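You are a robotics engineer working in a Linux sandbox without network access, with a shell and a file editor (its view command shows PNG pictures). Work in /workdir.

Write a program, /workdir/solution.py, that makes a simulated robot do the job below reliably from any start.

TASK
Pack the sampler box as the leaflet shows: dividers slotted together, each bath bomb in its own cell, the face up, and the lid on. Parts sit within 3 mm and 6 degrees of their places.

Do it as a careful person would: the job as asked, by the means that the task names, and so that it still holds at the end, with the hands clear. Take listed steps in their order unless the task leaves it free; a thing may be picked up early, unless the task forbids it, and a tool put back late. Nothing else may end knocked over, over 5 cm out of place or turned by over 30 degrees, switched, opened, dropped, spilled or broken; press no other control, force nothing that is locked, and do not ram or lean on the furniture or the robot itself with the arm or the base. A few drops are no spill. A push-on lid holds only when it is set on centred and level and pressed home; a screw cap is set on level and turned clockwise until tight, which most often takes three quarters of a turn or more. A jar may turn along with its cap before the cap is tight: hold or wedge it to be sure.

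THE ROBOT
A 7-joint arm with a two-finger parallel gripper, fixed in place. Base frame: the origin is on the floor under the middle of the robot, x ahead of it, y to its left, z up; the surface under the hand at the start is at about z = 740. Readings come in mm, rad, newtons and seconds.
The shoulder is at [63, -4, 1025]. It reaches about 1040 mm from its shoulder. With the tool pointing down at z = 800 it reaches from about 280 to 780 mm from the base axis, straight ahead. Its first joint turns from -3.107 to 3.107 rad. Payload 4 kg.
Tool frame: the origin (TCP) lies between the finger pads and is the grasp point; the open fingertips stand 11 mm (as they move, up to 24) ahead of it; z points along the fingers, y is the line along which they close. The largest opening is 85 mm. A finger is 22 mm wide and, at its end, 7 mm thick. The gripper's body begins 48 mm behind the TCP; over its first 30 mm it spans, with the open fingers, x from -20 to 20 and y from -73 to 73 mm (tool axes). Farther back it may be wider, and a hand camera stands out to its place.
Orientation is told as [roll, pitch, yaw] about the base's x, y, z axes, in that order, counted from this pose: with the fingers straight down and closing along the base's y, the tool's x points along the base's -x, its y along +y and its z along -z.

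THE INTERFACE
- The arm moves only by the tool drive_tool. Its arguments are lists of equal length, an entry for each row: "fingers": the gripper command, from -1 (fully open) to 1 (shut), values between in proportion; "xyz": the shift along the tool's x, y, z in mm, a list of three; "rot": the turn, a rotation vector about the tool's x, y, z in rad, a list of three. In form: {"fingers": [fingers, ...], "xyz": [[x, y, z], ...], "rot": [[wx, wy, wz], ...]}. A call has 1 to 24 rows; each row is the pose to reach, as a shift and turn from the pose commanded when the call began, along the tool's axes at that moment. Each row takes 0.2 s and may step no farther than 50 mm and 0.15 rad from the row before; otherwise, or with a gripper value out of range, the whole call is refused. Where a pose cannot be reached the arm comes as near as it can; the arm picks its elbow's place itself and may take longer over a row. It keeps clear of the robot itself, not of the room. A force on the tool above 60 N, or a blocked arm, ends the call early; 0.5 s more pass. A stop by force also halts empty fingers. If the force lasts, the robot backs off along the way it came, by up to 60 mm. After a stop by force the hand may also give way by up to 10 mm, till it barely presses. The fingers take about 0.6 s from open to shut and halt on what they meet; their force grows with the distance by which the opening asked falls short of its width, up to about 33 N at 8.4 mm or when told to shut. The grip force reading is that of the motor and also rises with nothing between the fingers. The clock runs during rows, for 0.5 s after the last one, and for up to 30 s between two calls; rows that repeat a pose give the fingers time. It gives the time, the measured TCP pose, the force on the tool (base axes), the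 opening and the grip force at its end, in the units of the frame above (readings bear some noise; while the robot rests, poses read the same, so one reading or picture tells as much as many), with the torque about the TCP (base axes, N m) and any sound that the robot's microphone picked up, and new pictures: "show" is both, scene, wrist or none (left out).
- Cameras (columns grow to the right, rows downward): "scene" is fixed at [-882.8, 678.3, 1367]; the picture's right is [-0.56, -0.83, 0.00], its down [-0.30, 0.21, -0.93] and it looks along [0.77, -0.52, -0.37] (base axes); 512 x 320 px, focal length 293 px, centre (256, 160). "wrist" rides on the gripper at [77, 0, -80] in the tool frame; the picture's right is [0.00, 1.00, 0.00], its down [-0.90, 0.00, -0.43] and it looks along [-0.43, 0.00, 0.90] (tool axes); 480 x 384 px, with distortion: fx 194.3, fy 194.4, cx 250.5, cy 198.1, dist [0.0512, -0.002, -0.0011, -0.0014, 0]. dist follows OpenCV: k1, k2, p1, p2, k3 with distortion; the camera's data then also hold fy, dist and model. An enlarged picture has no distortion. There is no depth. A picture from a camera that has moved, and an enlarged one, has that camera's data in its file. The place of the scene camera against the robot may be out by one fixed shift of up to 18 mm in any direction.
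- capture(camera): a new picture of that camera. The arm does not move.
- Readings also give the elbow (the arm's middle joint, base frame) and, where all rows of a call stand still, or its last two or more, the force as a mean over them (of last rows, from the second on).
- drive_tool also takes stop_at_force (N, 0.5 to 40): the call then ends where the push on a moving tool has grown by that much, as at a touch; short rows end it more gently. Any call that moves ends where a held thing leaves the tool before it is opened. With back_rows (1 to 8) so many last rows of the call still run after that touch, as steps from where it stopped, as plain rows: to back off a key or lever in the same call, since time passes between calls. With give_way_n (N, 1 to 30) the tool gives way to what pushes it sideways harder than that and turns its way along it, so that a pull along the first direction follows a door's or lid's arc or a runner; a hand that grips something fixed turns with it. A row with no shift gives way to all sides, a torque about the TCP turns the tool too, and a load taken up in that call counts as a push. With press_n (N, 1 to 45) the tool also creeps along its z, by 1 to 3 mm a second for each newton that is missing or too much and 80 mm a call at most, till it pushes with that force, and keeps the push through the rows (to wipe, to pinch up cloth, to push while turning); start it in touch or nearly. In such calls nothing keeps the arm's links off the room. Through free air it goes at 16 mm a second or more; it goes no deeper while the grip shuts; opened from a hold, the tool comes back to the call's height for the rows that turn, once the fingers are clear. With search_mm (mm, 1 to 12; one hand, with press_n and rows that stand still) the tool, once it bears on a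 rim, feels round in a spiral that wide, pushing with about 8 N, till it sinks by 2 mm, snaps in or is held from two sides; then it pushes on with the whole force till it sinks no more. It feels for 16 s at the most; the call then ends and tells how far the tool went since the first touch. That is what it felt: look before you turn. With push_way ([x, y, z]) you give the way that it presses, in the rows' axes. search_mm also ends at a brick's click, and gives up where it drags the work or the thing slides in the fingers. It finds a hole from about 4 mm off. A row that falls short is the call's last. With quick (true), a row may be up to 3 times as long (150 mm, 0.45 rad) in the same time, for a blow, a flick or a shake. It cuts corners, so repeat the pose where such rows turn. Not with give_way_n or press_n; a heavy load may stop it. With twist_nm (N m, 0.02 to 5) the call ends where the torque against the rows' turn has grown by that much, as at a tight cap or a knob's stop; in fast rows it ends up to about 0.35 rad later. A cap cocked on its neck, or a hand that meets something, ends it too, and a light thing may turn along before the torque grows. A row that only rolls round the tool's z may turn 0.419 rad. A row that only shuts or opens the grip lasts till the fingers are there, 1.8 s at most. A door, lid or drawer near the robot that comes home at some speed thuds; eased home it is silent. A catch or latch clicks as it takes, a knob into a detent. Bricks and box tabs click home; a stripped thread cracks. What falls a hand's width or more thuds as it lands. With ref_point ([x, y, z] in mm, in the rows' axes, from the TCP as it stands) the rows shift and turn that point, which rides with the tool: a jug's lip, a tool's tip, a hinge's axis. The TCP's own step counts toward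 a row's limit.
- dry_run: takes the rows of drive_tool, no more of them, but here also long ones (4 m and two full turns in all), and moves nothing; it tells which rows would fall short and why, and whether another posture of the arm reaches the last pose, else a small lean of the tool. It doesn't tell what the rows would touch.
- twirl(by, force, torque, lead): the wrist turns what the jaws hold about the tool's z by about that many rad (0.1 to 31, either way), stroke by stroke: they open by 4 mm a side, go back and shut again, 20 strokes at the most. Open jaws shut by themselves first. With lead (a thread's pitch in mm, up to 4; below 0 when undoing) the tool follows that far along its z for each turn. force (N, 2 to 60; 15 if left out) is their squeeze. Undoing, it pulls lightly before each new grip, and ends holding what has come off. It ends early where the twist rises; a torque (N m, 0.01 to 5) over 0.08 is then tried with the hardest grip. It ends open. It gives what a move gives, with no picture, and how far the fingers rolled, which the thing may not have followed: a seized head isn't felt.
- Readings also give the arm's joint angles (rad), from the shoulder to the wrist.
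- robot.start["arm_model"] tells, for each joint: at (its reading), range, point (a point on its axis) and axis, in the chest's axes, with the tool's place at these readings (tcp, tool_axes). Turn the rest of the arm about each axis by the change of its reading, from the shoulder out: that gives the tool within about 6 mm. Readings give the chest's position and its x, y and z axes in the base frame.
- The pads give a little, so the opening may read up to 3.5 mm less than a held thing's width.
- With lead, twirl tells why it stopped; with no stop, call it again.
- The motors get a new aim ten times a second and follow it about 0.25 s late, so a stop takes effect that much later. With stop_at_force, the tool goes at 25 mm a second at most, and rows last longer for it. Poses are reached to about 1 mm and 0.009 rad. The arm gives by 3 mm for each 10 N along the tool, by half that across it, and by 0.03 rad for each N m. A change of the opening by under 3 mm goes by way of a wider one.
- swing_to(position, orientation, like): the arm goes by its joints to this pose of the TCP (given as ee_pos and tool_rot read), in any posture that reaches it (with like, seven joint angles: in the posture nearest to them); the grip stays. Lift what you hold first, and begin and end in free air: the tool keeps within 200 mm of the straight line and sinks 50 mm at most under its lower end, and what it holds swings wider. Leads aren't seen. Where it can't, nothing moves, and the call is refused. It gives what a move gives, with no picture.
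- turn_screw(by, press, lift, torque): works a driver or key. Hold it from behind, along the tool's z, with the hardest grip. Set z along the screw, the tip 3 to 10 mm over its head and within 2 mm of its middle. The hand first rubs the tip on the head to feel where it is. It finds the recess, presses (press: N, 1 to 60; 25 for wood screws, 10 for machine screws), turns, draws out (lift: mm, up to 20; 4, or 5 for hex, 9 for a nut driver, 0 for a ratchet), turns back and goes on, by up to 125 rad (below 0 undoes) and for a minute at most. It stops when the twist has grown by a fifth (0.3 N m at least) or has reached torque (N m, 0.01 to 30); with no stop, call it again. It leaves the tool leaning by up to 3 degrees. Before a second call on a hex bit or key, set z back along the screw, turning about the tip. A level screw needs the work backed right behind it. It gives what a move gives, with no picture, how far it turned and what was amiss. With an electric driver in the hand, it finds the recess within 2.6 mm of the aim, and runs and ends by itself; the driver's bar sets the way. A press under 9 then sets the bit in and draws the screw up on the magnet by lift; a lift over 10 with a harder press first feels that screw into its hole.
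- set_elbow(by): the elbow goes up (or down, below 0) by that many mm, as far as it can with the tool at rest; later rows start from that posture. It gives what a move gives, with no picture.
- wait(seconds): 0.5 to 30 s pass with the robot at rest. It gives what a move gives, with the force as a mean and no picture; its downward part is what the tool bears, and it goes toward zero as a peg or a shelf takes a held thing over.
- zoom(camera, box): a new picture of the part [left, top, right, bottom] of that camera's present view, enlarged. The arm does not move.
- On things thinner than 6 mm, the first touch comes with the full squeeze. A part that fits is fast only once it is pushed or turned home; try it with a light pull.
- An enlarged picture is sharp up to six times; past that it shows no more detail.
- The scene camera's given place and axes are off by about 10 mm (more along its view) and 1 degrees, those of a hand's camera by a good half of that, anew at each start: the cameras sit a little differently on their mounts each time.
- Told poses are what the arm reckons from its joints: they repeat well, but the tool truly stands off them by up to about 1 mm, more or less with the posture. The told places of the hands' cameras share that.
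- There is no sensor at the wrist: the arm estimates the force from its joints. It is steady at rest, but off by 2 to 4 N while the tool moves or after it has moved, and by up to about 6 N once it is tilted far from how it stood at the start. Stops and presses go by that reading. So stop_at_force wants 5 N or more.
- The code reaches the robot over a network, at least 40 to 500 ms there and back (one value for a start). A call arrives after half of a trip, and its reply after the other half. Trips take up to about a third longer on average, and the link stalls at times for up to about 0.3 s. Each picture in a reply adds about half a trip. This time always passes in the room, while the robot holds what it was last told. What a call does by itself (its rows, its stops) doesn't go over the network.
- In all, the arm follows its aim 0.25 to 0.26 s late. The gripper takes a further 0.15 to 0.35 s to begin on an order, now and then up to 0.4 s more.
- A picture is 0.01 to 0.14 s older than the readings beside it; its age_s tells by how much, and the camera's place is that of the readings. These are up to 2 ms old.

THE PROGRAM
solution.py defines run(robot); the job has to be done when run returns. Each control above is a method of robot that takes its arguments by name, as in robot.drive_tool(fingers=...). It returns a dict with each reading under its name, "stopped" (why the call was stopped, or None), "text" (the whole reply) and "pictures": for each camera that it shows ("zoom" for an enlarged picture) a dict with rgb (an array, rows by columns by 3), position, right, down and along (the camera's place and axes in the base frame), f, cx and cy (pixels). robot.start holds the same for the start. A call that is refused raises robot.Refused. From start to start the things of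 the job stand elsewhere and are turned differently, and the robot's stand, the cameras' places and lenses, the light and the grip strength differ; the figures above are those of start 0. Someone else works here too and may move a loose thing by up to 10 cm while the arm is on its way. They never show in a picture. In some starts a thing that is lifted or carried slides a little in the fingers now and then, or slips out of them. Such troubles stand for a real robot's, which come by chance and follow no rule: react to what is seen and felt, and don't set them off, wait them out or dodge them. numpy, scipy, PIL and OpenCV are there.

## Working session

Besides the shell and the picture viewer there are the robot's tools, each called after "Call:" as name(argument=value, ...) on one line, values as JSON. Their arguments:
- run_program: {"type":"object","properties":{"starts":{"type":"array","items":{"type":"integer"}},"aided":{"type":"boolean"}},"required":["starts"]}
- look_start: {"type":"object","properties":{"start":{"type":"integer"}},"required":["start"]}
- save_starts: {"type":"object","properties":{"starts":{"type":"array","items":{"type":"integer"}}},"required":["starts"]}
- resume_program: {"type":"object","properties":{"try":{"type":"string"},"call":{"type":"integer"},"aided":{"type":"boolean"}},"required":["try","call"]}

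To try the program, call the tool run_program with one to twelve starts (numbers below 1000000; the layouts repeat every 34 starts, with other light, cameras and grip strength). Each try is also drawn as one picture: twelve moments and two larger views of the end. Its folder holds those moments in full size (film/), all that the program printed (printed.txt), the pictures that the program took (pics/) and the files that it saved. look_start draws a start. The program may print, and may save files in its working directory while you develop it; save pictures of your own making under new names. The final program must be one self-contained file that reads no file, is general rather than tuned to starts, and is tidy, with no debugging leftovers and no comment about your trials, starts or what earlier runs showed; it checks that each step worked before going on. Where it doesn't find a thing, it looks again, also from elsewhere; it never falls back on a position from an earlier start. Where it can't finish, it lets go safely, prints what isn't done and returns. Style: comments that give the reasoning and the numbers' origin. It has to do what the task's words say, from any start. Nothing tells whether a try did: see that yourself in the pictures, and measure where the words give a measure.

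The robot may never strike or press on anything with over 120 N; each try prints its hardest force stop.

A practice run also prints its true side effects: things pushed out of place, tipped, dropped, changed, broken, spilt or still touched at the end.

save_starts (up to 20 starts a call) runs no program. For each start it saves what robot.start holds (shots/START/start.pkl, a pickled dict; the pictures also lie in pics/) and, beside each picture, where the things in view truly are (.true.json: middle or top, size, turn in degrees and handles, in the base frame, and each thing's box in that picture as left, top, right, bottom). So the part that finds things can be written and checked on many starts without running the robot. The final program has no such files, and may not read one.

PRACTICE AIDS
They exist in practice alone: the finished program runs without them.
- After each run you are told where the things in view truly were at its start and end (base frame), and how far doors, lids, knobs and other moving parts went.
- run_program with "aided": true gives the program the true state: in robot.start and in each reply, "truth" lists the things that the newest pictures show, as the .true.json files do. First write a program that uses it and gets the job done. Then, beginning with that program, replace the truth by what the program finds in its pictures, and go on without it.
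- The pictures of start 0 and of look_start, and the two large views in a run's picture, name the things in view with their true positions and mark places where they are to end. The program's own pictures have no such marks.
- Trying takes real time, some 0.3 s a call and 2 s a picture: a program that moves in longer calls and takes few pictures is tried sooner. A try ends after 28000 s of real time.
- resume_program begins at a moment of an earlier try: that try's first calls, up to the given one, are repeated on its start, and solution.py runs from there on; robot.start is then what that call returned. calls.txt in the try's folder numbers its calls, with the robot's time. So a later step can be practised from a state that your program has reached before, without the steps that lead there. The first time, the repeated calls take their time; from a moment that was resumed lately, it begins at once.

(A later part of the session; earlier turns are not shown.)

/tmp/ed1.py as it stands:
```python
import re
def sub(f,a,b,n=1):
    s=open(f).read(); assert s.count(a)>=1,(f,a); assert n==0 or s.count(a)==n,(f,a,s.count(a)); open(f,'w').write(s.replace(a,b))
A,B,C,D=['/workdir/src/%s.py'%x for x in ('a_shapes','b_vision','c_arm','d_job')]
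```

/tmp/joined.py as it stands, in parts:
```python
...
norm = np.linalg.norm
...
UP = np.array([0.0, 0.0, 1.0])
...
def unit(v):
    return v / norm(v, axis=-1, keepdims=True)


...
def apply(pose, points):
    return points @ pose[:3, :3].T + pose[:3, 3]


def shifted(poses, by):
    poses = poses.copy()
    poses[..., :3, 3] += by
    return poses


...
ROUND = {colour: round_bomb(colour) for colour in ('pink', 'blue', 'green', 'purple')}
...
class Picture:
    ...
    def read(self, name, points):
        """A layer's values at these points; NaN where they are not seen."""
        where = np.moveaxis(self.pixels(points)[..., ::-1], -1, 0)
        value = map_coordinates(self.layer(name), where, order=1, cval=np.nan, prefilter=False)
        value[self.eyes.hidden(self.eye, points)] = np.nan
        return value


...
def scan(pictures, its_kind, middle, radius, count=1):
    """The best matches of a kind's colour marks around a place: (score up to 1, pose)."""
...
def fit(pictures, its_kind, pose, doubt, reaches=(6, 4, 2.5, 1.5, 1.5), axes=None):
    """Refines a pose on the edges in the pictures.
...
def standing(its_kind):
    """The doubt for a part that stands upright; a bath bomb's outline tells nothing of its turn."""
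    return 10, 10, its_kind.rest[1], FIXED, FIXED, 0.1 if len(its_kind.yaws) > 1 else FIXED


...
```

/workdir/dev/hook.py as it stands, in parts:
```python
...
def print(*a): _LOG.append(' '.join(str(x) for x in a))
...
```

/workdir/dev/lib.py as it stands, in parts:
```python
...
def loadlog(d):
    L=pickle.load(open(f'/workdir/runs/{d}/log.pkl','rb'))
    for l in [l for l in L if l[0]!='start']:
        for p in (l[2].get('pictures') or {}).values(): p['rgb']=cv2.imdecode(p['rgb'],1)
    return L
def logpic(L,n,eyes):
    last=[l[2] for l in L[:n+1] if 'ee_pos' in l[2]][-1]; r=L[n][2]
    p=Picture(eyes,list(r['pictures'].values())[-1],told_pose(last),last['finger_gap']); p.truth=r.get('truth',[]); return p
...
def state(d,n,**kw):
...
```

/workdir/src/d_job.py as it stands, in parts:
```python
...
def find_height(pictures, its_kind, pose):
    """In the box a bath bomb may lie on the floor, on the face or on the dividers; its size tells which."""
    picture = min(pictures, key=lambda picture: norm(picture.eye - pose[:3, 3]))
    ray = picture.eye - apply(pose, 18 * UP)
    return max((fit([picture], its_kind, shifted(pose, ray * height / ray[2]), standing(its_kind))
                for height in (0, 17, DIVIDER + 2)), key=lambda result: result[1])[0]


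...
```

```bash
cd /workdir; cat src/c_arm.py; cat dev/hook.py dev/x11.py
```

```text
# ---------------------------------------------------------------- the arm

def told_pose(reply):
    pose = frame(reply['ee_pos'])
    pose[:3, :3] = Rotation.from_euler('xyz', reply['tool_rot']).as_matrix() * [-1, 1, -1]
    return pose


class Arm:
    """Straight moves, the grip and the wrist camera; and which poses the arm can take."""

    def __init__(self, robot, eyes):
        self.robot, self.eyes = robot, eyes
        self.reply = start = robot.start
        self.asked = 85.0      # the opening last asked for
        self.carrying = False  # whether something should be in the fingers
        self.lens = start['pictures']['wrist']
        self.seat = inv(self.pose) @ camera_pose(self.lens)
        chest = frame(start['chest position'])
        chest[:3, :3] = np.transpose(start['chest axes'])
        model = start['arm_model']
        joints = apply(chest, np.array(model['point'] + [model['tcp']]))
        self.shoulder = np.r_[joints[0, :2], joints[1, 2]]
        self.upper, self.fore, self.hand = norm(np.diff(joints[[1, 3, 5, 7]], axis=0), axis=1)

    @property
    def pose(self):
        return told_pose(self.reply)

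    @property
    def gap(self):
        return self.reply['finger_gap']

    @property
    def slipped(self):
        return 'left the tool' in (self.reply.get('stopped') or '')

    @property
    def holding(self):
        """Whether something keeps the fingers from closing as asked."""
        return self.gap > self.asked + 1.5 and not self.slipped

    @property
    def wound_up(self):
        """Whether joints 1 and 3 have turned far against each other, or the wrist has flipped."""
        return abs(self.reply['joint angles'][2]) > 1.0 or self.reply['joint angles'][5] < 0

    def azimuth(self, place):
        return np.arctan2(place[..., 1] - self.shoulder[1], place[..., 0] - self.shoulder[0])

    def posture(self, poses):
        """With the elbow up: the margin to the arm's limits (mm or so), and the forearm's spheres."""
        along = poses[:, :3, 2]
        wrist = poses[:, :3, 3] - self.hand * along
        span = norm(wrist - self.shoulder, axis=1, keepdims=True)
        way = (wrist - self.shoulder) / span
        foot = (self.upper ** 2 - self.fore ** 2 + span ** 2) / (2 * span)
        rise = np.sqrt(np.maximum(self.upper ** 2 - foot ** 2, 0))
        elbow = self.shoulder + foot * way + rise * unit(UP - way * way[:, 2:])
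        forearm = unit(wrist - elbow)
        bend = np.arccos(np.clip((forearm * along).sum(1), -1, 1))
        hinge = np.cross(forearm, along)
        twist = np.arctan2((hinge * poses[:, :3, 0]).sum(1), -(hinge * poses[:, :3, 1]).sum(1))
        heading = wrap(yaw_of(poses) - self.azimuth(poses[:, :3, 3]))
        twist = heading + wrap(twist - heading)  # counted the way round that line() takes
        ahead = ((elbow - self.shoulder) * unit(way * [1, 1, 0])).sum(1)
        # Keep off the stretched and the folded elbow, the plumb upper arm, the straight wrist and the
        # last two joints' stops (2.04 and 3.05 rad); the factors make the angles comparable with mm.
        margin = np.min([self.upper + self.fore - 7 - span[:, 0], span[:, 0] - 290, ahead - 40,
                         200 * (bend - 0.25), 200 * (1.9 - bend), 40 * (2.9 - abs(twist))], 0)
        return margin, wrist[:, None] + np.array([0, 0.3, 0.6, 1])[:, None] * (elbow - wrist)[:, None]

    def line(self, a, b, step, turn):
        """Poses from a (left out) to b.  The heading never passes the last joint's stop."""
        rows = []
        for pose in (a, b):
            angles = Rotation.from_matrix(pose[:3, :3] * [1, -1, -1]).as_euler('ZYX') * [1, -1, 1]
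            ahead = self.azimuth(pose[:3, 3])
            angles[0] = ahead + wrap(angles[0] - ahead)
            rows.append(np.r_[pose[:3, 3], angles])
        change = rows[1] - rows[0]
        count = int(max(norm(change[:3]) / step, abs(change[3:]).sum() / turn)) + 1
        return hand_poses(np.linspace(rows[0], rows[1], count + 1)[1:])

    def drive(self, steps, **options):
        """One call of drive_tool; the steps are poses in the tool's present frame."""
        self.reply = self.robot.drive_tool(
            fingers=[1 - self.asked / 42.5] * len(steps), xyz=steps[:, :3, 3].tolist(),
            rot=Rotation.from_matrix(steps[:, :3, :3]).as_rotvec().tolist(), **options)

    def move(self, *goals, step=40.0, touch=None):
        """Goes straight from goal to goal.  With touch (N), tells whether it met something."""
        corners = [self.pose, *goals]
        path = np.vstack([self.line(a, b, step, 0.13) for a, b in zip(corners, corners[1:])])
        path = np.vstack([path, path[-1:]])  # one row more, for the arm to settle
        for first in range(0, len(path), 24):
            part = path[first:first + 24]
            # Counting from the measured pose takes out the arm's standing error as well.
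            self.drive(inv(self.pose) @ part, **({'stop_at_force': touch} if touch else {}))
            if self.carrying and not self.holding:
                self.carrying = False
                raise Mishap('it slipped out of the fingers')
            if self.slipped:  # the robot tells late of a loss that the opening has shown already
                return self.move(*goals, step=step, touch=touch)
            if touch and (self.reply['stopped'] or self.short_of(part[-1])):
                return True
            if self.reply['stopped']:
                raise Bump('the hand was stopped: ' + self.reply['stopped'])
            rest = self.line(self.pose, part[-1], 3, 0.02)
            if self.short_of(part[-1]) and len(rest) < 12 and norm(self.reply['force']) < 10:
                # Rows count from the commanded pose, which a touch leaves beyond the measured one.
                self.drive(inv(self.pose) @ rest)
            if self.short_of(part[-1]):
                raise Short('the arm fell short of a pose')
        return False

    def short_of(self, goal):
        distance, angle = apart(self.pose, goal)
        return distance > 6 or angle > 0.05

    def drag(self, goal):
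        """A short move in touch with something.  The joints' friction swallows up to 2 mm: that is asked for anew."""
        for _ in range(3):
            path = self.line(self.pose, goal, 1.5, 0.05)
            self.drive(inv(self.pose) @ np.vstack([path, path[-1:], path[-1:]]))
            goal = shifted(goal, (self.pose[2, 3] - goal[2, 3]) * UP)  # without pressing ever harder
            distance, angle = apart(self.pose, goal)
            if self.reply['stopped'] or distance < 0.7 and angle < 0.015:
                break

    def step(self, *shifts):
        """Short shifts in the base's axes, counted from the commanded pose, which a push leaves unchanged."""
        self.drive(inv(self.pose) @ np.array([shifted(self.pose, shift) for shift in (*shifts, shifts[-1])]))

    def grip(self, opening):
        self.asked, self.carrying = float(np.clip(opening, 0, 85)), False
        self.drive(np.tile(np.eye(4), (4, 1, 1)))

    def swing(self, goal):
        """Goes by the joints into the plain elbow-up posture; for high, free air only."""
        angles = Rotation.from_matrix(goal[:3, :3] * [-1, 1, -1]).as_euler('xyz')
        like = [float(self.azimuth(goal[:3, 3])), 0.2, 0, 1.4, 0, 1.1, 0]
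        self.reply = self.robot.swing_to(position=goal[:3, 3].tolist(), orientation=angles.tolist(), like=like)

    def raise_elbow(self):
        """The elbow drifts sideways over many moves; posture() counts on its being up."""
        if abs(self.reply['joint angles'][2]) > 0.4:
            self.reply = self.robot.set_elbow(by=200)

    def look(self, points=None):
        """A wrist picture: the whole view, or enlarged to the part that holds the points."""
        if points is None:
            data = self.robot.capture(camera='wrist')['pictures']['wrist']
        else:
            pixels = to_pixels(self.lens, apply(inv(self.pose @ self.seat @ self.eyes.mount), points))
            size = np.array(self.lens['rgb'].shape[1::-1])
            half = size / 2 * np.clip(((np.ptp(pixels, axis=0) + 8) / size).max(), 0.2, 0.95)
            middle = np.clip((pixels.min(0) + pixels.max(0)) / 2, half, size - half)
            box = np.r_[middle - half, middle + half].round().astype(int).tolist()
            data = self.robot.zoom(camera='wrist', box=box)['pictures']['zoom']
        return Picture(self.eyes, data, self.pose, self.gap)


# ---------------------------------------------------------------- planning

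FOREARM = 55.0  # radius of the forearm and wrist, with some to spare
TRAVEL = 62.0   # lowest point of hand and load on the way: clear of the rim (46) and the bow (47)


class Space:
    """The room that the hand, at one opening and with its load, has among the things."""

    def __init__(self, arm, table, things, gap, load=None):
        self.arm, self.table = arm, table
        self.solids = [solid for thing in things for solid in thing.solids()]
        self.balls = hand_balls(gap)
        if load:
            balls = load.kind.balls
            self.balls = np.vstack([self.balls, np.c_[apply(load.pose, balls[:, :3]), balls[:, 3]]])

    def centres(self, poses):
        return self.balls[:, :3] @ poses[:, :3, :3].transpose(0, 2, 1) + poses[:, None, :3, 3]

    def gaps(self, poses):
        """For each pose: the margin to the arm's limits, then each sphere's distance from the nearest thing."""
        margin, forearm = self.arm.posture(poses)
        centres = np.concatenate([self.centres(poses), forearm], 1)
        nearest = centres[..., 2] - self.table
        for pose, half, rounding in self.solids:
            out = abs((centres - pose[:3, 3]) @ pose[:3, :3]) - half
            inside = np.minimum(out.max(-1), 0)
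            nearest = np.minimum(nearest, norm(np.maximum(out, 0), axis=-1) + inside - rounding)
        return np.c_[margin, nearest - np.r_[self.balls[:, 3], [FOREARM] * 4]]

    def cost(self, poses, shifts):
        """Grows as things come near the poses or their shifted copies; infinite at a touch."""
        gaps = np.min([self.gaps(shifted(poses, shift)) for shift in (0, *shifts)], 0)
        # The camera on the far side leaves the last joint the most freedom.
        twist = wrap(yaw_of(poses) - self.arm.azimuth(poses[:, :3, 3]))
        near = np.exp(-np.maximum(gaps, 0) / 5)
        return np.where(gaps.min(1) < -1, np.inf, 3 * near[:, 0] + 0.3 * near.sum(1) + 0.3 * twist ** 2)

    def raised(self, poses):
        lowest = (self.centres(poses)[..., 2] - self.balls[:, 3]).min(1)
        return shifted(poses, np.maximum(self.table + TRAVEL - lowest, 0)[:, None] * UP)

    def free(self, a, b):
        """Whether the line keeps 8 mm off everything, or as much as its ends do."""
        gaps = self.gaps(np.vstack([a[None], self.arm.line(a, b, 12, 0.08)]))
        wanted = np.minimum(np.r_[0, [8] * (gaps.shape[1] - 1)], min(gaps[0].min(), gaps[-1].min()) - 1)
        return bool((gaps >= wanted).all())

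    def route(self, a, b):
        """Corner poses that lead from a to b: up, across and down, or else by way of others."""
        high = self.raised(np.array([a, b]))
        if self.free(a, high[0]) and self.free(*high) and self.free(high[1], b):
            return [*high, b]
        random = np.random.default_rng(0)
        # Around the straight line, and around the way by a plain pose, where every joint is at ease.
        ahead = self.arm.azimuth(a[:3, 3] + b[:3, 3] - self.arm.shoulder)
        plain = hand_poses([*apply(upright(self.arm.shoulder, ahead), np.array([440, 0, -60])), ahead, 0.2, 0])[0]
        between = np.vstack([self.arm.line(p, q, 5, 0.02) for p, q in ((a, b), (a, plain), (plain, b))])
        vias = between[random.integers(len(between), size=360)]
        spread = random.uniform(0.2, 1, (len(vias), 1))
        vias = shifted(vias, spread * random.normal([0, 0, 50], [130, 130, 90], (len(vias), 3)))
        vias[:, :3, :3] = vias[:, :3, :3] @ Rotation.from_rotvec(
            spread * random.normal(0, 0.2, (len(vias), 3))).as_matrix()
        vias = self.raised(np.vstack([high, plain[None], vias]))
        vias = vias[self.gaps(vias).min(1) > 8]
        first = [via for via in vias if self.free(a, via)]
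        last = [via for via in vias if self.free(via, b)]

        def length(pair):
            return sum(np.dot(apart(p, q), [1, 200]) for p, q in zip((a, *pair), (*pair, b)))

        for pair in sorted(((p, q) for p in first for q in last), key=length)[:1500]:
            if self.free(*pair):
                return [*pair, b]
        raise Mishap('no free way was found for the hand')


def grips(its_kind, lean, hold=None):
    """Hand poses in a part's own frame, one for each heading."""
    poses = hand_poses(grid([0], [0], [0], its_kind.headings, lean[:1], lean[1:]))
    height, short = hold or its_kind.hold
    if not short:  # a leaning fingertip, 22 wide, dips its corner toward what is below
        height += 0.8 * 11 * abs(np.sin(lean[0]))
    return shifted(poses, height * UP - (short + tip_ahead(its_kind.width)) * poses[:, :3, 2])


def misfit(its_kind, turns):
    """The cost of a part's going in with these turns about its axis."""
    cost = np.where(abs(wrap(turns, its_kind.symmetry)) < 0.01, 0, its_kind.skew)
    # After half a turn the face still matches the box, but not the order of the leaflet's rows.
    return cost + 6 * (its_kind is FACE) * (abs(wrap(turns)) > 0.01)


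def into_cell(hands, cell, gap, rises, spare):
    """For each hand pose (box frame) and rise: the shift that fits the fingers into a cell, and their play.

    spare: how far the fingers may sink below a pose and still fit.
    """
    points = finger_edges(gap) @ hands[:, :3, :3].transpose(0, 2, 1) + hands[:, None, :3, 3]
    heights = points[:, None, :, 2] + rises[:, None] - spare
    room = np.empty((2, len(hands), len(rises), 2))
    for axis in (0, 1):
        for k, side in enumerate((-1, 1)):
            face, top = ((WALL, RIM) if cell[axis] == side
                         else ((side * cell[axis] + 0.5) * CELL - 1.5, FLOOR + DIVIDER))
            out = np.where(heights < top, side * points[:, None, :, axis], face - 20)
            room[k, :, :, axis] = face - out.max(2)
    play = room.sum(0)
    margin = np.minimum(play / 2, 0.6)
    shift = np.clip(0, margin - room[0], room[1] - margin)
    return np.dstack([shift, np.broadcast_to(rises, play.shape[:2])]), play.min(2)


# ======== dev hook ========
import pickle, time as _time, traceback, builtins
_LOG=[]
def print(*a): _LOG.append(' '.join(str(x) for x in a))
def _show(pose): return '(%.1f %.1f %.1f|%.1f t%.1f)'%(*pose[:3,3],np.degrees(yaw_of(pose)),np.degrees(tilt_of(pose)))
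class _Rec:
    def __init__(s,r):
        s._r=r; s.start=r.start; s.Refused=r.Refused; s.n=0; s.log=[('start',{},r.start)]; s.truth=r.start.get('truth',[]); s.clock=0; s.box=None
    def __getattr__(s,name):
        def call(**kw):
            s.n+=1
            r=getattr(s._r,name)(**kw); s.log.append((name,kw,r)); s.clock=r.get('clock',s.clock)
            if r.get('pictures'): s.truth=r.get('truth',[])
            snd=[(k,v) for k,v in r.items() if 'sound' in k or 'hear' in k or 'reach' in k]
            if name!='set_elbow' and (r.get('stopped') or snd): print('      [%d] %s'%(s.n,(r.get('stopped') or '')[:60]),snd or '',r.get('ee_pos'),r.get('force'),r.get('finger_gap'))
            return r
        return call
_R=None
_NAMES={'box':'sampler box','lid':'sampler lid','face':'mini face bath bomb','leaflet':'sampler leaflet'}
def _true(k,pose):
    n=_NAMES.get(k.name.split()[0],'card divider' if 'divider' in k.name else 'mini bath bomb')
    T=[t for t in _R.truth if t['name']==n]
    if not T: return ''
    c=apply(pose,UP*{'sampler box':23,'sampler lid':21.5,'card divider':14,'mini bath bomb':18}.get(n,10.5)); t=min(T,key=lambda t:norm(c-t['centre']))
    return 'err %s yaw %s tilt %s'%((c-t['centre']).round(1),t.get('yaw'),t.get('tilt'))
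_fit=fit
def fit(pictures,k,pose,doubt,*a,**kw):
    p,sh=_fit(pictures,k,pose,doubt,*a,**kw)
    if VERBOSE: print('    [%d] %s fit %s %s moved %s share %.2f %s'%(_R.n,traceback.extract_stack()[-2].name,k.name,_show(p),(inv(pose)@p)[:3,3].round(1),sh,_true(k,p)))
    return p,sh
def _wrap(cls,name,after):
    f=getattr(cls,name)
    def g(s,*a,**k):
        r=f(s,*a,**k); after(s,r,*a); return r
    setattr(cls,name,g)
def _hand(T): return '(%.0f %.0f %.0f h%.0f p%.0f r%.0f)'%(*T[:3,3],*np.degrees(Rotation.from_matrix(T[:3,:3]*[1,-1,-1]).as_euler('ZYX')*[1,-1,1]))
_wrap(Packer,'get_bearings',lambda s,r:print('bearings t=%.0f mount'%_R.clock,s.eyes.mount[:3,3].round(1),'box',_show(s.box.pose),'leaflet',s.leaflet and _show(s.leaflet.pose),[(t.kind.name[:4],round(t.score,2),*t.place[:2].round().astype(int).tolist()) for t in s.loose]))
_wrap(Packer,'pick',lambda s,r,*a:print('  [%d] picked'%_R.n,'' if r else 'DETOUR',s.held.kind.name,_hand(s.arm.pose),'gap',s.arm.gap,'q3 %.2f'%s.arm.reply['joint angles'][2]))
def _mb(s,r,*a):
    if r:
        o=getattr(_R,'box',None); _R.box=s.box.pose
        if o is not None and apart(o,s.box.pose)[0]>1.2: print('  box moved',(inv(o)@s.box.pose)[:2,3].round(1),round(np.degrees(yaw_of(inv(o)@s.box.pose)),1))
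_wrap(Packer,'measure_box',_mb)
_wrap(Packer,'press',lambda s,r,*a:print('  pressed %.1f'%r))
_wrap(Packer,'pack',lambda s,r,*a:print('[%d] t=%.0f PACKED'%(_R.n,_R.clock),a[0].kind.name))

def _error(s,r,spot,pose):
    off=inv(s.box.pose@spot.pose)@pose
    print('  off',spot.kind.name,np.round(spot.place[:2]/CELL).astype(int),off[:3,3].round(1),'yaw %.1f'%np.degrees(wrap(yaw_of(off),np.pi)),'E%.2f'%r,_true(spot.kind,s.box.pose@spot.pose))
_wrap(Packer,'error',_error)
_wrap(Packer,'nudge',lambda s,r,*a:EXPERIMENT or print('  [%d] nudged'%_R.n,_hand(inv(s.box.pose)@s.arm.pose),'gap',s.arm.gap))
_wrap(Packer,'look_over_contents',lambda s,r:print('  [%d] contents'%_R.n,r))
_fb=find_belt
def find_belt(pic,m):
    r=_fb(pic,m); print('    [%d] belt fit %.2f'%(_R.n,r[0]),r[1].round(2),_true(ROUND['pink'],frame(m-17*UP))); return r
_wrap(Packer,'find_roll',lambda s,r,t,*a:t.roll.any() and print('  [%d] ROLL'%_R.n,np.degrees(t.roll).round(),_true(t.kind,t.pose)))
_ft=find_top
def find_top(*a):
    r=_ft(*a); print('    [%d] top fit %.2f tilt %.0f'%(_R.n,r[0],np.degrees(np.arccos(min(r[1][2],1))))); return r
_lg=Packer.let_go
def _let_go(s,*o):
    h=inv(s.box.pose)@s.arm.pose; t=h@s.held.pose
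    print('  [%d] let go'%_R.n,_hand(h),'part',_show(t),'gap',s.arm.gap); return _lg(s,*o)
Packer.let_go=_let_go
import io
_KINDS=[BOX,EMPTY_BOX,LEAFLET,TEAL,GOLD,FACE,LID,*ROUND.values(),*sum(STEPS,[])]
class _P(pickle.Pickler):
    def persistent_id(s,o):
        if o is _R: return -1
        if o is _R.Refused: return -2
        if o is Mishap: return -3
        for i,k in enumerate(_KINDS):
            if o is k: return i
class _U(pickle.Unpickler):
    def persistent_load(s,i): return [_R,_R.Refused,Mishap][-1-i] if i<0 else _KINDS[i]
    def find_class(s,m,n): return globals()[n] if n in ('Packer','Arm','Eyes','Thing','Picture') else super().find_class(m,n)
_STATES={}
def _save(p):
    import sys,types
    m=sys.modules.setdefault(Packer.__module__,types.ModuleType(Packer.__module__))
    for c in (Packer,Arm,Eyes,Thing,Picture): setattr(m,c.__name__,c)
    b=io.BytesIO(); _P(b).dump(p); _STATES[_R.n]=b.getvalue()
def _before(cls,name):
    f=getattr(cls,name)
    def g(s,*a,**k):
        _save(s); return f(s,*a,**k)
    setattr(cls,name,g)
_before(Packer,'pack'); _before(Packer,'put')
_wrap(Packer,'get_bearings',lambda s,r:_save(s))
RESUME=None; EXPERIMENT=None; VERBOSE=True
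_run=run
def run(robot):
    global _R
    _R=_Rec(robot); t0=_time.process_time()
    try:
        if RESUME or EXPERIMENT:
            if RESUME:
                import glob
                S=pickle.load(open(sorted(glob.glob('/workdir/runs/%s*'%RESUME[0]),key=len)[0]+'/states.pkl','rb'))
                p=_U(io.BytesIO(S[RESUME[1]])).load(); _R.n=RESUME[1]; _R.log*=RESUME[1]+1
            else:
                p=Packer(_R); p.get_bearings()
            (EXPERIMENT or Packer.finish)(p)
        else: _run(_R)
    except Exception: print(traceback.format_exc()[-1500:])
    print('calls',_R.n,'pictures',sum(1 for l in _R.log if l[2].get('pictures')),'clock',_R.clock,'cpu %.0f'%(_time.process_time()-t0))
    open('log.txt','w').write('\n'.join(_LOG)+'\n')
    if not EXPERIMENT: builtins.print('nudges',sum(' nudged ' in l for l in _LOG),'detours',sum('DETOUR' in l for l in _LOG),'rolls',sum('ROLL' in l for l in _LOG),'final',' '.join([l.split(' E')[1][:4] for l in _LOG if l.startswith('  off')][-10:]))
    builtins.print("\n".join([l[:170] for l in _LOG if (EXPERIMENT and " fit " not in l and "stopped in" not in l) or not l.startswith((" ","[","bearings"))][-(70 if EXPERIMENT else 6):]))
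    for l in _R.log:
        for p in (l[2].get('pictures') or {}).values():
            if l[0]!='start' : p['rgb']=cv2.imencode('.png',p['rgb'])[1]
    pickle.dump(_R.log,open('log.pkl','wb')); pickle.dump(_STATES,open('states.pkl','wb'))

# stress test: every round bath bomb is dropped once over or near the box
_put=Packer.put; _dropped=set(); _rng=np.random.default_rng()
def _drop(s,spot):
    if spot.kind in ROUND.values() and spot not in _dropped:
        _dropped.add(spot); arm=s.arm
        goal=s.aim(spot); far=_rng.random()<.25
        mid=apply(s.box.pose,np.r_[_rng.uniform(-75,75,2),0]) if far else apply(s.box.pose,spot.place+np.r_[_rng.uniform(-25,25,2),0])
        way=unit((mid-arm.pose[:3,3])*[1,1,0])
        goal=shifted(goal,(mid-(goal@s.held.pose)[:3,3])*[1,1,0]+(s.table+TRAVEL-(goal@s.held.pose)[2,3])*UP)
        s.travel(shifted(goal,-30*way))
        steps=inv(arm.pose)@np.array([shifted(arm.pose,way*d) for d in (10,20,30,40,50,60)])
        arm.reply=arm.robot.drive_tool(fingers=[1-46/42.5]*6,xyz=steps[:,:3,3].tolist(),rot=[[0,0,0]]*6)
        s.way_back=None; arm.grip(27)
        print('DROPPED',spot.kind.name,np.round(spot.place[:2]/CELL),'at',apply(inv(s.box.pose),mid)[:2].round(),'[%d]'%_R.n)
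        raise Mishap('it slipped out of the fingers')
    return _put(s,spot)
Packer.put=_drop
def _finish(s):
    skipped=[]
    while s.next_spot():
        spot=s.next_spot()
        if spot.kind is LID: s.look_over_contents(); break
        if not s.attempt(spot.kind.name,s.pack,spot):
            print('GAVE UP',spot.kind.name); s.packed.append(spot); s.errors[spot]=9; skipped.append(spot)
            if s.held or len(skipped)>1 or spot.kind.drops is None: break
    builtins.print('packed',len(s.packed),'gave up',len(skipped),'troubles',dict(Counter(l.split(': ')[1][:22] for l in _LOG if 'bomb: ' in l)))
Packer.finish=_finish
```

```bash
cd /workdir; cat dev/lib.py; cat > /tmp/t6.py <<'EOF'
exec(open('/workdir/dev/lib.py').read())
for d,ns,c in (('044_start38',(594,596),'purple'),('044_start47',(495,),'pink'),('044_start50',(633,635),'blue'),('044_start50',(892,),'green')):
    L=loadlog(d)
    for n in ns:
        p=state(d,n); p.held=None
        while not L[n][2].get('pictures'): n+=1
        pic=logpic(L,n,p.eyes); p.loose=[]
        T=[t['centre'] for t in pic.truth if t['name']=='mini bath bomb']
        for s,pose in scan([pic],ROUND[c],p.box.place+2*UP,170,4):
            if s<0.45: continue
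            ray = pic.eye - apply(pose, 18 * UP)
            R=[fit([pic], ROUND[c], shifted(pose, ray * h / ray[2]), standing(ROUND[c])) for h in (0,17,30)]
            t=min(T,key=lambda t:norm(np.cross(unit(ray),t-pic.eye)))
            print(d,n,'f%.0f d%.0f el%.0f'%(pic.data['f'],norm(ray),np.degrees(np.arcsin(unit(ray)[2]))),round(s,2),t,[(round(r[0][2,3]+18),round(r[1],2)) for r in R])
EOF
python3 /tmp/t6.py
```

```text
import sys,pickle,glob,os,time
src=''.join(open(f).read() for f in sorted(glob.glob('/workdir/src/[a-e]_*.py')))
exec(compile(src,'/tmp/joined.py','exec')); open('/tmp/joined.py','w').write(src)
def told_hand(last):
    T=frame(last['ee_pos']); T[:3,:3]=Rotation.from_euler('xyz',last['tool_rot']).as_matrix()*[-1,1,-1]; return T
_s=pickle.load(open('/workdir/shots/5/start.pkl','rb')); SEAT=inv(told_hand(_s))@camera_pose(_s['pictures']['wrist'])
def oldpic(eyes,d,n,gap=85):
    v=pickle.load(open(f'/workdir/runs/{d}/{n}.pkl','rb')); p=Picture(eyes,v['pic'],camera_pose(v['pic'])@inv(SEAT),gap); p.truth=v['last'].get('truth',[]); return p
def draw(p,things=(),scale=2,mask=True,edges=True,pts=None):
    im=p.data['rgb'][:,:,::-1].copy()
    if mask: im[p.fingers()]=(im[p.fingers()]*.7+[60,0,0]).astype(np.uint8)
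    im=cv2.resize(im,None,fx=scale,fy=scale,interpolation=cv2.INTER_CUBIC)
    def dot(P,c):
        for q in (p.pixels(P)+.5)*scale-.5: cv2.circle(im,tuple(int(round(v*16)) for v in q),16,c,-1,cv2.LINE_AA,4)
    for k,pose in things:
        for e in k.edges: dot(apply(pose,e[1]),(0,0,255))
        if k.hull is not None: dot(outline(p,apply(pose,k.hull))[0],(0,0,255))
        if k is LEAFLET:
            for T,h,r in k.solids: dot(apply(pose@T,grid([-1,-.5,0,.5,1],[-1,1],[-1,1])*h),(255,0,0))
    if pts is not None: dot(pts,(0,255,0))
    return im
def sheet(ims,cols,name='m'):
    h=max(i.shape[0] for i in ims); w=max(i.shape[1] for i in ims)
    ims=[cv2.copyMakeBorder(i,0,h-i.shape[0],0,w-i.shape[1],0) for i in ims]
    while len(ims)%cols: ims.append(np.zeros_like(ims[0]))
    cv2.imwrite(f'/workdir/pics/{name}.png',np.vstack([np.hstack(ims[i:i+cols]) for i in range(0,len(ims),cols)]))
def show(pose): return '(%.1f %.1f %.1f | %.1f tilt %.1f)'%(*pose[:3,3],np.degrees(yaw_of(pose)),np.degrees(tilt_of(pose)))
def loadlog(d):
    L=pickle.load(open(f'/workdir/runs/{d}/log.pkl','rb'))
    for l in [l for l in L if l[0]!='start']:
        for p in (l[2].get('pictures') or {}).values(): p['rgb']=cv2.imdecode(p['rgb'],1)
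    return L
def logpic(L,n,eyes):
    last=[l[2] for l in L[:n+1] if 'ee_pos' in l[2]][-1]; r=L[n][2]
    p=Picture(eyes,list(r['pictures'].values())[-1],told_pose(last),last['finger_gap']); p.truth=r.get('truth',[]); return p
import io
def state(d,n,**kw):
    class R: pass
    K=[BOX,EMPTY_BOX,LEAFLET,TEAL,GOLD,FACE,LID,*ROUND.values(),*sum(STEPS,[])]
    class U(pickle.Unpickler):
        def persistent_load(s,i): return None if i<0 else K[i]
        def find_class(s,m,n): return globals()[n] if n in ('Packer','Arm','Eyes','Thing','Picture') else super().find_class(m,n)
    S=pickle.load(open(f'/workdir/runs/{d}/states.pkl','rb')); k=max(i for i in S if i<=n)
    return U(io.BytesIO(S[k])).load()
044_start38 594 f194 d304 el74 0.93 [633.0, 329.0, 762.0] [(762, np.float64(0.5)), (778, np.float64(0.68)), (789, np.float64(0.79))]
044_start38 594 f194 d298 el79 0.92 [650.0, 419.0, 790.0] [(760, np.float64(0.45)), (782, np.float64(0.61)), (790, np.float64(0.79))]
044_start38 596 f461 d182 el88 0.91 [650.0, 419.0, 790.0] [(761, np.float64(0.36)), (789, np.float64(1.0)), (790, np.float64(1.0))]
044_start47 495 f194 d296 el84 0.78 [619.0, 185.0, 760.0] [(756, np.float64(0.63)), (777, np.float64(0.32)), (790, np.float64(0.34))]
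044_start47 495 f194 d301 el78 0.71 [618.0, 215.0, 783.0] [(760, np.float64(0.42)), (779, np.float64(0.63)), (789, np.float64(0.71))]
044_start50 633 f194 d303 el79 0.89 [665.0, 314.0, 780.0] [(760, np.float64(0.61)), (776, np.float64(0.66)), (787, np.float64(0.61))]
044_start50 633 f194 d314 el71 0.81 [643.0, 272.0, 762.0] [(761, np.float64(0.57)), (777, np.float64(0.68)), (787, np.float64(0.7))]
044_start50 635 f455 d185 el86 0.94 [665.0, 314.0, 780.0] [(770, np.float64(0.81)), (774, np.float64(0.94)), (782, np.float64(0.61))]
044_start50 635 f455 d190 el76 0.86 [643.0, 272.0, 762.0] [(762, np.float64(1.0)), (764, np.float64(1.0)), (789, np.float64(0.39))]
044_start50 892 f194 d311 el72 0.79 [576.0, 301.0, 762.0] [(760, np.float64(0.45)), (776, np.float64(0.55)), (788, np.float64(0.58))]
```

```bash
cd /workdir; cat > /tmp/e.py <<'EOF'
exec(open('/tmp/ed1.py').read()); E='/workdir/src/e_pack.py'
sub(D,'''    picture = min(pictures, key=lambda picture: norm(picture.eye - pose[:3, 3]))
    ray = picture.eye - apply(pose, 18 * UP)
''','''    picture = max(pictures, key=lambda picture: picture.data['f'] / norm(picture.eye - pose[:3, 3]))
    ray = picture.eye - apply(pose, 18 * UP)
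    if picture.data['f'] < norm(ray):  # with pixels of over 1 mm, colours bleed and it seems too large
        return pose
''')
EOF
python3 /tmp/e.py; python3 /tmp/t5.py; dev/mk.sh "" dev/x11.py
```

```text
044_start38 594 [[647.0, 426.0, 760.0, 0.92]] [[650.0, 419.0, 790.0]]
   scan [(0.93, [632.0, 327.0]), (0.92, [647.0, 426.0]), (0.31, [698.0, 432.0]), (0.06, [806.0, 228.0])]
044_start38 596 [[650.0, 420.0, 789.0, 0.91]] [[650.0, 419.0, 790.0]]
   scan [(0.91, [650.0, 417.0]), (0.21, [707.0, 426.0]), (0.0, [578.0, 420.0]), (0.0, [524.0, 429.0])]
044_start47 495 [[620.0, 224.0, 760.0, 0.71]] [[618.0, 215.0, 783.0]]
   scan [(0.78, [620.0, 185.0]), (0.71, [620.0, 224.0]), (0.32, [623.0, 353.0]), (0.04, [557.0, 338.0])]
044_start50 633 [[659.0, 320.0, 759.0, 0.89]] [[665.0, 314.0, 780.0]]
   scan [(0.89, [659.0, 320.0]), (0.81, [641.0, 269.0]), (0.3, [713.0, 365.0]), (0.21, [779.0, 215.0])]
044_start50 635 [[665.0, 318.0, 774.0, 0.94]] [[665.0, 314.0, 780.0]]
   scan [(0.94, [668.0, 317.0]), (0.86, [644.0, 269.0]), (0.3, [719.0, 362.0]), (0.05, [731.0, 293.0])]
044_start50 892 [] [[595.0, 291.0, 789.0], [643.0, 303.0, 780.0]]
   scan [(0.79, [581.0, 300.0]), (0.32, [740.0, 303.0]), (0.15, [671.0, 342.0]), (0.13, [689.0, 300.0])]
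1973 solution.py
```

Call:
run_program(starts=[38,45,52,43,47,50], aided=true)

```text
start 38: the program ran to its end; ended at 826 s after 385 calls; force stops 0; side effects: none; picture: runs/045_start38/film.png
truly, at the start (base frame, mm): sampler box middle [665.0, 374.0, 763.0], turned -121.0 degrees; card divider middle [698.0, 29.0, 758.0], turned -42.0 degrees; card divider middle [720.0, 53.0, 758.0], turned -42.0 degrees; card divider middle [742.0, 78.0, 758.0], turned -42.0 degrees; card divider middle [764.0, 102.0, 758.0], turned -42.0 degrees; mini bath bomb middle [578.0, 163.0, 758.0], turned 129.0 degrees; mini bath bomb middle [376.0, 310.0, 758.0], turned -86.0 degrees; mini bath bomb middle [518.0, 724.0, 758.0], turned -154.0 degrees; mini bath bomb middle [184.0, 548.0, 758.0], turned 26.0 degrees; mini face bath bomb middle [487.0, 571.0, 755.0], turned -161.0 degrees; mini bath bomb middle [431.0, 531.0, 762.0], turned 120.0 degrees; mini bath bomb middle [411.0, 405.0, 762.0], turned 107.0 degrees; mini bath bomb middle [460.0, 324.0, 758.0], turned -141.0 degrees; mini bath bomb middle [500.0, 256.0, 758.0], turned -44.0 degrees; sampler lid middle [847.0, 194.0, 765.0], turned -42.0 degrees
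truly, at the end (base frame, mm): sampler box middle [647.0, 364.0, 763.0], turned -121.0 degrees; card divider middle [623.0, 379.0, 758.0], turned 59.0 degrees; card divider middle [671.0, 348.0, 758.0], turned 59.0 degrees; card divider middle [662.0, 388.0, 758.0], turned -34.0 degrees; card divider middle [632.0, 339.0, 758.0], turned -33.0 degrees; mini bath bomb middle [578.0, 163.0, 758.0], turned 129.0 degrees; mini bath bomb middle [376.0, 310.0, 758.0], turned -86.0 degrees; mini bath bomb middle [518.0, 724.0, 758.0], turned -154.0 degrees; mini bath bomb middle [184.0, 548.0, 758.0], turned 26.0 degrees; mini face bath bomb middle [487.0, 571.0, 755.0], turned -161.0 degrees; mini bath bomb middle [431.0, 531.0, 762.0], turned 120.0 degrees; mini bath bomb middle [411.0, 405.0, 762.0], turned 107.0 degrees; mini bath bomb middle [598.0, 396.0, 761.0], turned 136.0 degrees; mini bath bomb middle [565.0, 343.0, 762.0], turned -36.0 degrees; sampler lid middle [847.0, 194.0, 765.0], turned -42.0 degrees; divider pan middle [797.0, 138.0, 747.0], turned -42.0 degrees
packed 6 gave up 2 troubles {'it slipped out of the ': 2, 'the hand finds no room': 22}
nudges 5 detours 0 rolls 27 final 0.07 0.29 0.16 0.28
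blue bath bomb: the hand finds no room for it
blue bath bomb: the hand finds no room for it
blue bath bomb: the hand finds no room for it
blue bath bomb: the hand finds no room for it
GAVE UP blue bath bomb
calls 385 pictures 147 clock 825.2 cpu 223

start 45: the program ran to its end; ended at 1288 s after 657 calls; force stops 0; side effects: none; picture: runs/045_start45/film.png
truly, at the start (base frame, mm): sampler box middle [575.0, 413.0, 763.0], turned 58.0 degrees; card divider middle [663.0, 76.0, 758.0], turned -45.0 degrees; card divider middle [686.0, 99.0, 758.0], turned -45.0 degrees; card divider middle [709.0, 122.0, 758.0], turned -45.0 degrees; card divider middle [733.0, 146.0, 758.0], turned -45.0 degrees; mini bath bomb middle [398.0, 620.0, 762.0], turned 119.0 degrees; mini bath bomb middle [354.0, 532.0, 762.0], turned -95.0 degrees; mini bath bomb middle [426.0, 347.0, 758.0], turned 7.0 degrees; mini face bath bomb middle [219.0, 678.0, 751.0], turned 63.0 degrees; mini bath bomb middle [500.0, 696.0, 758.0], turned 139.0 degrees; mini bath bomb middle [386.0, 460.0, 762.0], turned 113.0 degrees; sampler lid middle [820.0, 233.0, 765.0], turned -45.0 degrees; bath bomb pan middle [360.0, 554.0, 745.0], turned -46.0 degrees
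truly, at the end (base frame, mm): sampler box middle [558.0, 400.0, 763.0], turned 58.0 degrees; card divider middle [534.0, 415.0, 758.0], turned 58.0 degrees; card divider middle [582.0, 386.0, 758.0], turned 58.0 degrees; card divider middle [573.0, 424.0, 758.0], turned -30.0 degrees; card divider middle [543.0, 376.0, 758.0], turned -32.0 degrees; mini bath bomb middle [479.0, 381.0, 762.0], turned 14.0 degrees; mini bath bomb middle [605.0, 371.0, 761.0], turned 137.0 degrees; mini bath bomb middle [527.0, 352.0, 762.0], turned -38.0 degrees; mini face bath bomb middle [559.0, 400.0, 755.0], turned -1.0 degrees; mini bath bomb middle [590.0, 446.0, 762.0], turned 132.0 degrees; mini bath bomb middle [540.0, 478.0, 762.0], turned -12.0 degrees; mini bath bomb middle [510.0, 431.0, 762.0], turned 30.0 degrees; sampler lid middle [819.0, 232.0, 765.0], turned -45.0 degrees; divider pan middle [766.0, 179.0, 747.0], turned -45.0 degrees; bath bomb pan middle [363.0, 554.0, 745.0], turned -46.0 degrees; sampler leaflet middle [804.0, 559.0, 873.0], turned -41.0 degrees
packed 11 gave up 2 troubles {'it slipped out of the ': 7, 'the hand finds no room': 23}
nudges 9 detours 4 rolls 34 final 0.26 0.27 0.05 0.70 0.23 0.17 1.16 0.43 0.33 0.44
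blue bath bomb: the hand finds no room for it
blue bath bomb: the hand finds no room for it
blue bath bomb: the hand finds no room for it
blue bath bomb: the hand finds no room for it
GAVE UP blue bath bomb
calls 657 pictures 227 clock 1288.1 cpu 289

start 52: the program ran to its end; ended at 1070 s after 514 calls; force stops 0; side effects: none; picture: runs/045_start52/film.png
truly, at the start (base frame, mm): sampler box middle [426.0, 230.0, 763.0], turned -6.0 degrees; card divider middle [543.0, -25.0, 758.0], turned -47.0 degrees; card divider middle [567.0, -3.0, 758.0], turned -47.0 degrees; card divider middle [591.0, 20.0, 758.0], turned -47.0 degrees; card divider middle [615.0, 43.0, 758.0], turned -47.0 degrees; mini bath bomb middle [297.0, 441.0, 762.0], turned 125.0 degrees; mini bath bomb middle [73.0, 562.0, 758.0], turned -57.0 degrees; mini bath bomb middle [151.0, 582.0, 758.0], turned 125.0 degrees; mini bath bomb middle [283.0, 324.0, 762.0], turned 19.0 degrees; mini face bath bomb middle [289.0, 578.0, 755.0], turned 170.0 degrees; mini bath bomb middle [185.0, 359.0, 762.0], turned -56.0 degrees; mini bath bomb middle [141.0, 421.0, 762.0], turned -10.0 degrees; mini bath bomb middle [378.0, 459.0, 762.0], turned -125.0 degrees; mini bath bomb middle [521.0, 399.0, 758.0], turned 43.0 degrees; sampler lid middle [704.0, 127.0, 765.0], turned -47.0 degrees; divider pan middle [650.0, 76.0, 747.0], turned -47.0 degrees
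truly, at the end (base frame, mm): sampler box middle [426.0, 233.0, 763.0], turned -7.0 degrees; card divider middle [423.0, 205.0, 758.0], turned -7.0 degrees; card divider middle [428.0, 261.0, 758.0], turned -6.0 degrees; card divider middle [454.0, 230.0, 758.0], turned 84.0 degrees; card divider middle [397.0, 236.0, 758.0], turned 86.0 degrees; mini bath bomb middle [476.0, 169.0, 761.0], turned -3.0 degrees; mini bath bomb middle [73.0, 571.0, 758.0], turned 144.0 degrees; mini bath bomb middle [151.0, 582.0, 758.0], turned 125.0 degrees; mini bath bomb middle [283.0, 324.0, 762.0], turned 19.0 degrees; mini face bath bomb middle [289.0, 578.0, 755.0], turned 170.0 degrees; mini bath bomb middle [185.0, 359.0, 762.0], turned -56.0 degrees; mini bath bomb middle [364.0, 186.0, 762.0], turned -170.0 degrees; mini bath bomb middle [418.0, 177.0, 762.0], turned -124.0 degrees; mini bath bomb middle [521.0, 399.0, 758.0], turned 43.0 degrees; sampler lid middle [704.0, 127.0, 765.0], turned -47.0 degrees; divider pan middle [650.0, 76.0, 747.0], turned -47.0 degrees
packed 7 gave up 2 troubles {'it slipped out of the ': 3, 'the hand finds no room': 22}
nudges 8 detours 2 rolls 31 final 0.28 0.26 0.05 0.39 0.71 0.46
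green bath bomb: the hand finds no room for it
green bath bomb: the hand finds no room for it
green bath bomb: the hand finds no room for it
green bath bomb: the hand finds no room for it
GAVE UP green bath bomb
calls 514 pictures 171 clock 1070.1 cpu 270

start 43: the program ran to its end; ended at 1437 s after 660 calls; force stops 0; side effects: none; picture: runs/045_start43/film.png
truly, at the start (base frame, mm): sampler box middle [478.0, 304.0, 763.0], turned 45.0 degrees; card divider middle [700.0, 122.0, 758.0], turned -59.0 degrees; mini bath bomb middle [580.0, 405.0, 761.0], turned -161.0 degrees; mini bath bomb middle [318.0, 387.0, 762.0], turned 96.0 degrees; mini bath bomb middle [243.0, 451.0, 762.0], turned -133.0 degrees; mini face bath bomb middle [420.0, 520.0, 755.0], turned -124.0 degrees; mini bath bomb middle [105.0, 544.0, 758.0], turned 149.0 degrees; mini bath bomb middle [233.0, 359.0, 758.0], turned -137.0 degrees; mini bath bomb middle [301.0, 486.0, 762.0], turned -173.0 degrees; mini bath bomb middle [546.0, 462.0, 761.0], turned -146.0 degrees; sampler lid middle [806.0, 185.0, 765.0], turned -59.0 degrees; bath bomb pan middle [332.0, 523.0, 745.0], turned -45.0 degrees
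truly, at the end (base frame, mm): sampler box middle [480.0, 307.0, 763.0], turned 44.0 degrees; card divider middle [461.0, 328.0, 758.0], turned 44.0 degrees; card divider middle [499.0, 286.0, 758.0], turned 44.0 degrees; card divider middle [500.0, 326.0, 758.0], turned -49.0 degrees; card divider middle [459.0, 287.0, 758.0], turned -47.0 degrees; mini bath bomb middle [654.0, 363.0, 761.0], turned -152.0 degrees; mini bath bomb middle [439.0, 347.0, 762.0], turned -124.0 degrees; mini bath bomb middle [480.0, 387.0, 762.0], turned -55.0 degrees; mini bath bomb middle [558.0, 305.0, 761.0], turned 114.0 degrees; mini face bath bomb middle [479.0, 306.0, 755.0], turned -16.0 degrees; mini bath bomb middle [439.0, 267.0, 762.0], turned 164.0 degrees; mini bath bomb middle [233.0, 359.0, 758.0], turned -137.0 degrees; mini bath bomb middle [398.0, 308.0, 762.0], turned 161.0 degrees; sampler lid middle [806.0, 184.0, 765.0], turned -59.0 degrees; divider pan middle [741.0, 145.0, 747.0], turned -59.0 degrees; bath bomb pan middle [332.0, 523.0, 745.0], turned -45.0 degrees
packed 10 gave up 2 troubles {'it slipped out of the ': 5, 'the hand finds no room': 22, 'it slid in the fingers': 1}
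nudges 10 detours 5 rolls 31 final 0.18 0.22 0.31 0.43 2.17 0.39 0.42 0.25 1.00 0.34
purple bath bomb: the hand finds no room for it
purple bath bomb: the hand finds no room for it
purple bath bomb: the hand finds no room for it
purple bath bomb: the hand finds no room for it
GAVE UP purple bath bomb
calls 660 pictures 216 clock 1437.3 cpu 397

start 47: the program ran to its end; ended at 1035 s after 482 calls; force stops 0; side effects: mini green on the floor; picture: runs/045_start47/film.png
truly, at the start (base frame, mm): sampler box middle [618.0, 279.0, 763.0], turned -45.0 degrees; card divider middle [729.0, -69.0, 758.0], turned -43.0 degrees; card divider middle [752.0, -45.0, 758.0], turned -43.0 degrees; card divider middle [774.0, -20.0, 758.0], turned -43.0 degrees; card divider middle [797.0, 4.0, 758.0], turned -43.0 degrees; mini bath bomb middle [707.0, 371.0, 758.0], turned 113.0 degrees; mini bath bomb middle [457.0, 219.0, 758.0], turned 83.0 degrees; mini bath bomb middle [196.0, 512.0, 758.0], turned -158.0 degrees; mini bath bomb middle [496.0, 521.0, 762.0], turned 125.0 degrees; mini face bath bomb middle [443.0, 402.0, 755.0], turned 140.0 degrees; mini bath bomb middle [249.0, 369.0, 758.0], turned 82.0 degrees; mini bath bomb middle [569.0, 124.0, 758.0], turned 41.0 degrees; mini bath bomb middle [285.0, 453.0, 762.0], turned -128.0 degrees; mini bath bomb middle [415.0, 575.0, 762.0], turned 30.0 degrees; sampler lid middle [881.0, 93.0, 765.0], turned -43.0 degrees; bath bomb pan middle [398.0, 456.0, 745.0], turned -46.0 degrees
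truly, at the end (base frame, mm): sampler box middle [619.0, 278.0, 763.0], turned -45.0 degrees; card divider middle [599.0, 257.0, 758.0], turned -45.0 degrees; card divider middle [639.0, 298.0, 758.0], turned -45.0 degrees; card divider middle [599.0, 298.0, 758.0], turned 46.0 degrees; card divider middle [639.0, 258.0, 758.0], turned 45.0 degrees; mini bath bomb middle [707.0, 371.0, 758.0], turned 113.0 degrees; mini bath bomb middle [457.0, 219.0, 758.0], turned 83.0 degrees; mini bath bomb middle [326.0, 396.0, 762.0], turned -18.0 degrees; mini bath bomb middle [496.0, 521.0, 762.0], turned 125.0 degrees; mini face bath bomb middle [443.0, 402.0, 755.0], turned 140.0 degrees; mini bath bomb middle [249.0, 369.0, 758.0], turned 82.0 degrees; mini bath bomb middle [536.0, 280.0, 762.0], turned -141.0 degrees; mini bath bomb middle [415.0, 575.0, 762.0], turned 30.0 degrees; sampler lid middle [881.0, 93.0, 765.0], turned -43.0 degrees; bath bomb pan middle [398.0, 456.0, 745.0], turned -46.0 degrees; divider pan middle [830.0, 39.0, 747.0], turned -43.0 degrees
packed 6 gave up 2 troubles {'it does not lie as it ': 1, 'it slipped out of the ': 2, 'the hand finds no room': 10, 'it does not go in': 11}
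nudges 7 detours 0 rolls 17 final 0.05 0.31 0.15 0.18
green bath bomb: it does not go in
green bath bomb: it does not go in
green bath bomb: it does not go in
green bath bomb: it does not go in
GAVE UP green bath bomb
calls 482 pictures 145 clock 1034.8 cpu 193

start 50: the program ran to its end; ended at 1038 s after 451 calls; force stops 0; side effects: none; picture: runs/045_start50/film.png
truly, at the start (base frame, mm): sampler box middle [676.0, 311.0, 763.0], turned -40.0 degrees; card divider middle [733.0, 5.0, 758.0], turned -45.0 degrees; card divider middle [757.0, 28.0, 758.0], turned -45.0 degrees; card divider middle [780.0, 52.0, 758.0], turned -45.0 degrees; card divider middle [803.0, 75.0, 758.0], turned -45.0 degrees; mini bath bomb middle [523.0, 197.0, 758.0], turned -99.0 degrees; mini bath bomb middle [320.0, 432.0, 762.0], turned 163.0 degrees; mini bath bomb middle [287.0, 621.0, 758.0], turned -56.0 degrees; mini bath bomb middle [484.0, 532.0, 762.0], turned 53.0 degrees; mini face bath bomb middle [228.0, 510.0, 751.0], turned 148.0 degrees; mini bath bomb middle [535.0, 619.0, 759.0], turned -45.0 degrees; mini bath bomb middle [494.0, 274.0, 758.0], turned 165.0 degrees; mini bath bomb middle [457.0, 403.0, 762.0], turned -73.0 degrees; mini bath bomb middle [407.0, 461.0, 762.0], turned -164.0 degrees; sampler lid middle [890.0, 162.0, 765.0], turned -45.0 degrees; bath bomb pan middle [438.0, 487.0, 745.0], turned -45.0 degrees
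truly, at the end (base frame, mm): sampler box middle [659.0, 303.0, 763.0], turned -39.0 degrees; card divider middle [641.0, 282.0, 758.0], turned -39.0 degrees; card divider middle [677.0, 325.0, 758.0], turned -39.0 degrees; card divider middle [637.0, 321.0, 758.0], turned 51.0 degrees; card divider middle [681.0, 285.0, 758.0], turned 49.0 degrees; mini bath bomb middle [666.0, 225.0, 762.0], turned -90.0 degrees; mini bath bomb middle [620.0, 259.0, 761.0], turned 132.0 degrees; mini bath bomb middle [287.0, 621.0, 758.0], turned -56.0 degrees; mini bath bomb middle [484.0, 532.0, 762.0], turned 53.0 degrees; mini face bath bomb middle [228.0, 510.0, 751.0], turned 148.0 degrees; mini bath bomb middle [535.0, 619.0, 759.0], turned -45.0 degrees; mini bath bomb middle [581.0, 295.0, 761.0], turned 74.0 degrees; mini bath bomb middle [457.0, 403.0, 762.0], turned -73.0 degrees; mini bath bomb middle [407.0, 461.0, 762.0], turned -164.0 degrees; sampler lid middle [891.0, 162.0, 765.0], turned -45.0 degrees; divider pan middle [838.0, 109.0, 747.0], turned -45.0 degrees
packed 7 gave up 2 troubles {'it slid in the fingers': 1, 'it slipped out of the ': 3, 'the hand finds no room': 22}
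nudges 7 detours 0 rolls 27 final 0.26 0.31 0.20 0.06 0.34
green bath bomb: the hand finds no room for it
green bath bomb: the hand finds no room for it
green bath bomb: the hand finds no room for it
green bath bomb: the hand finds no room for it
GAVE UP green bath bomb
calls 451 pictures 163 clock 1037.5 cpu 246
```

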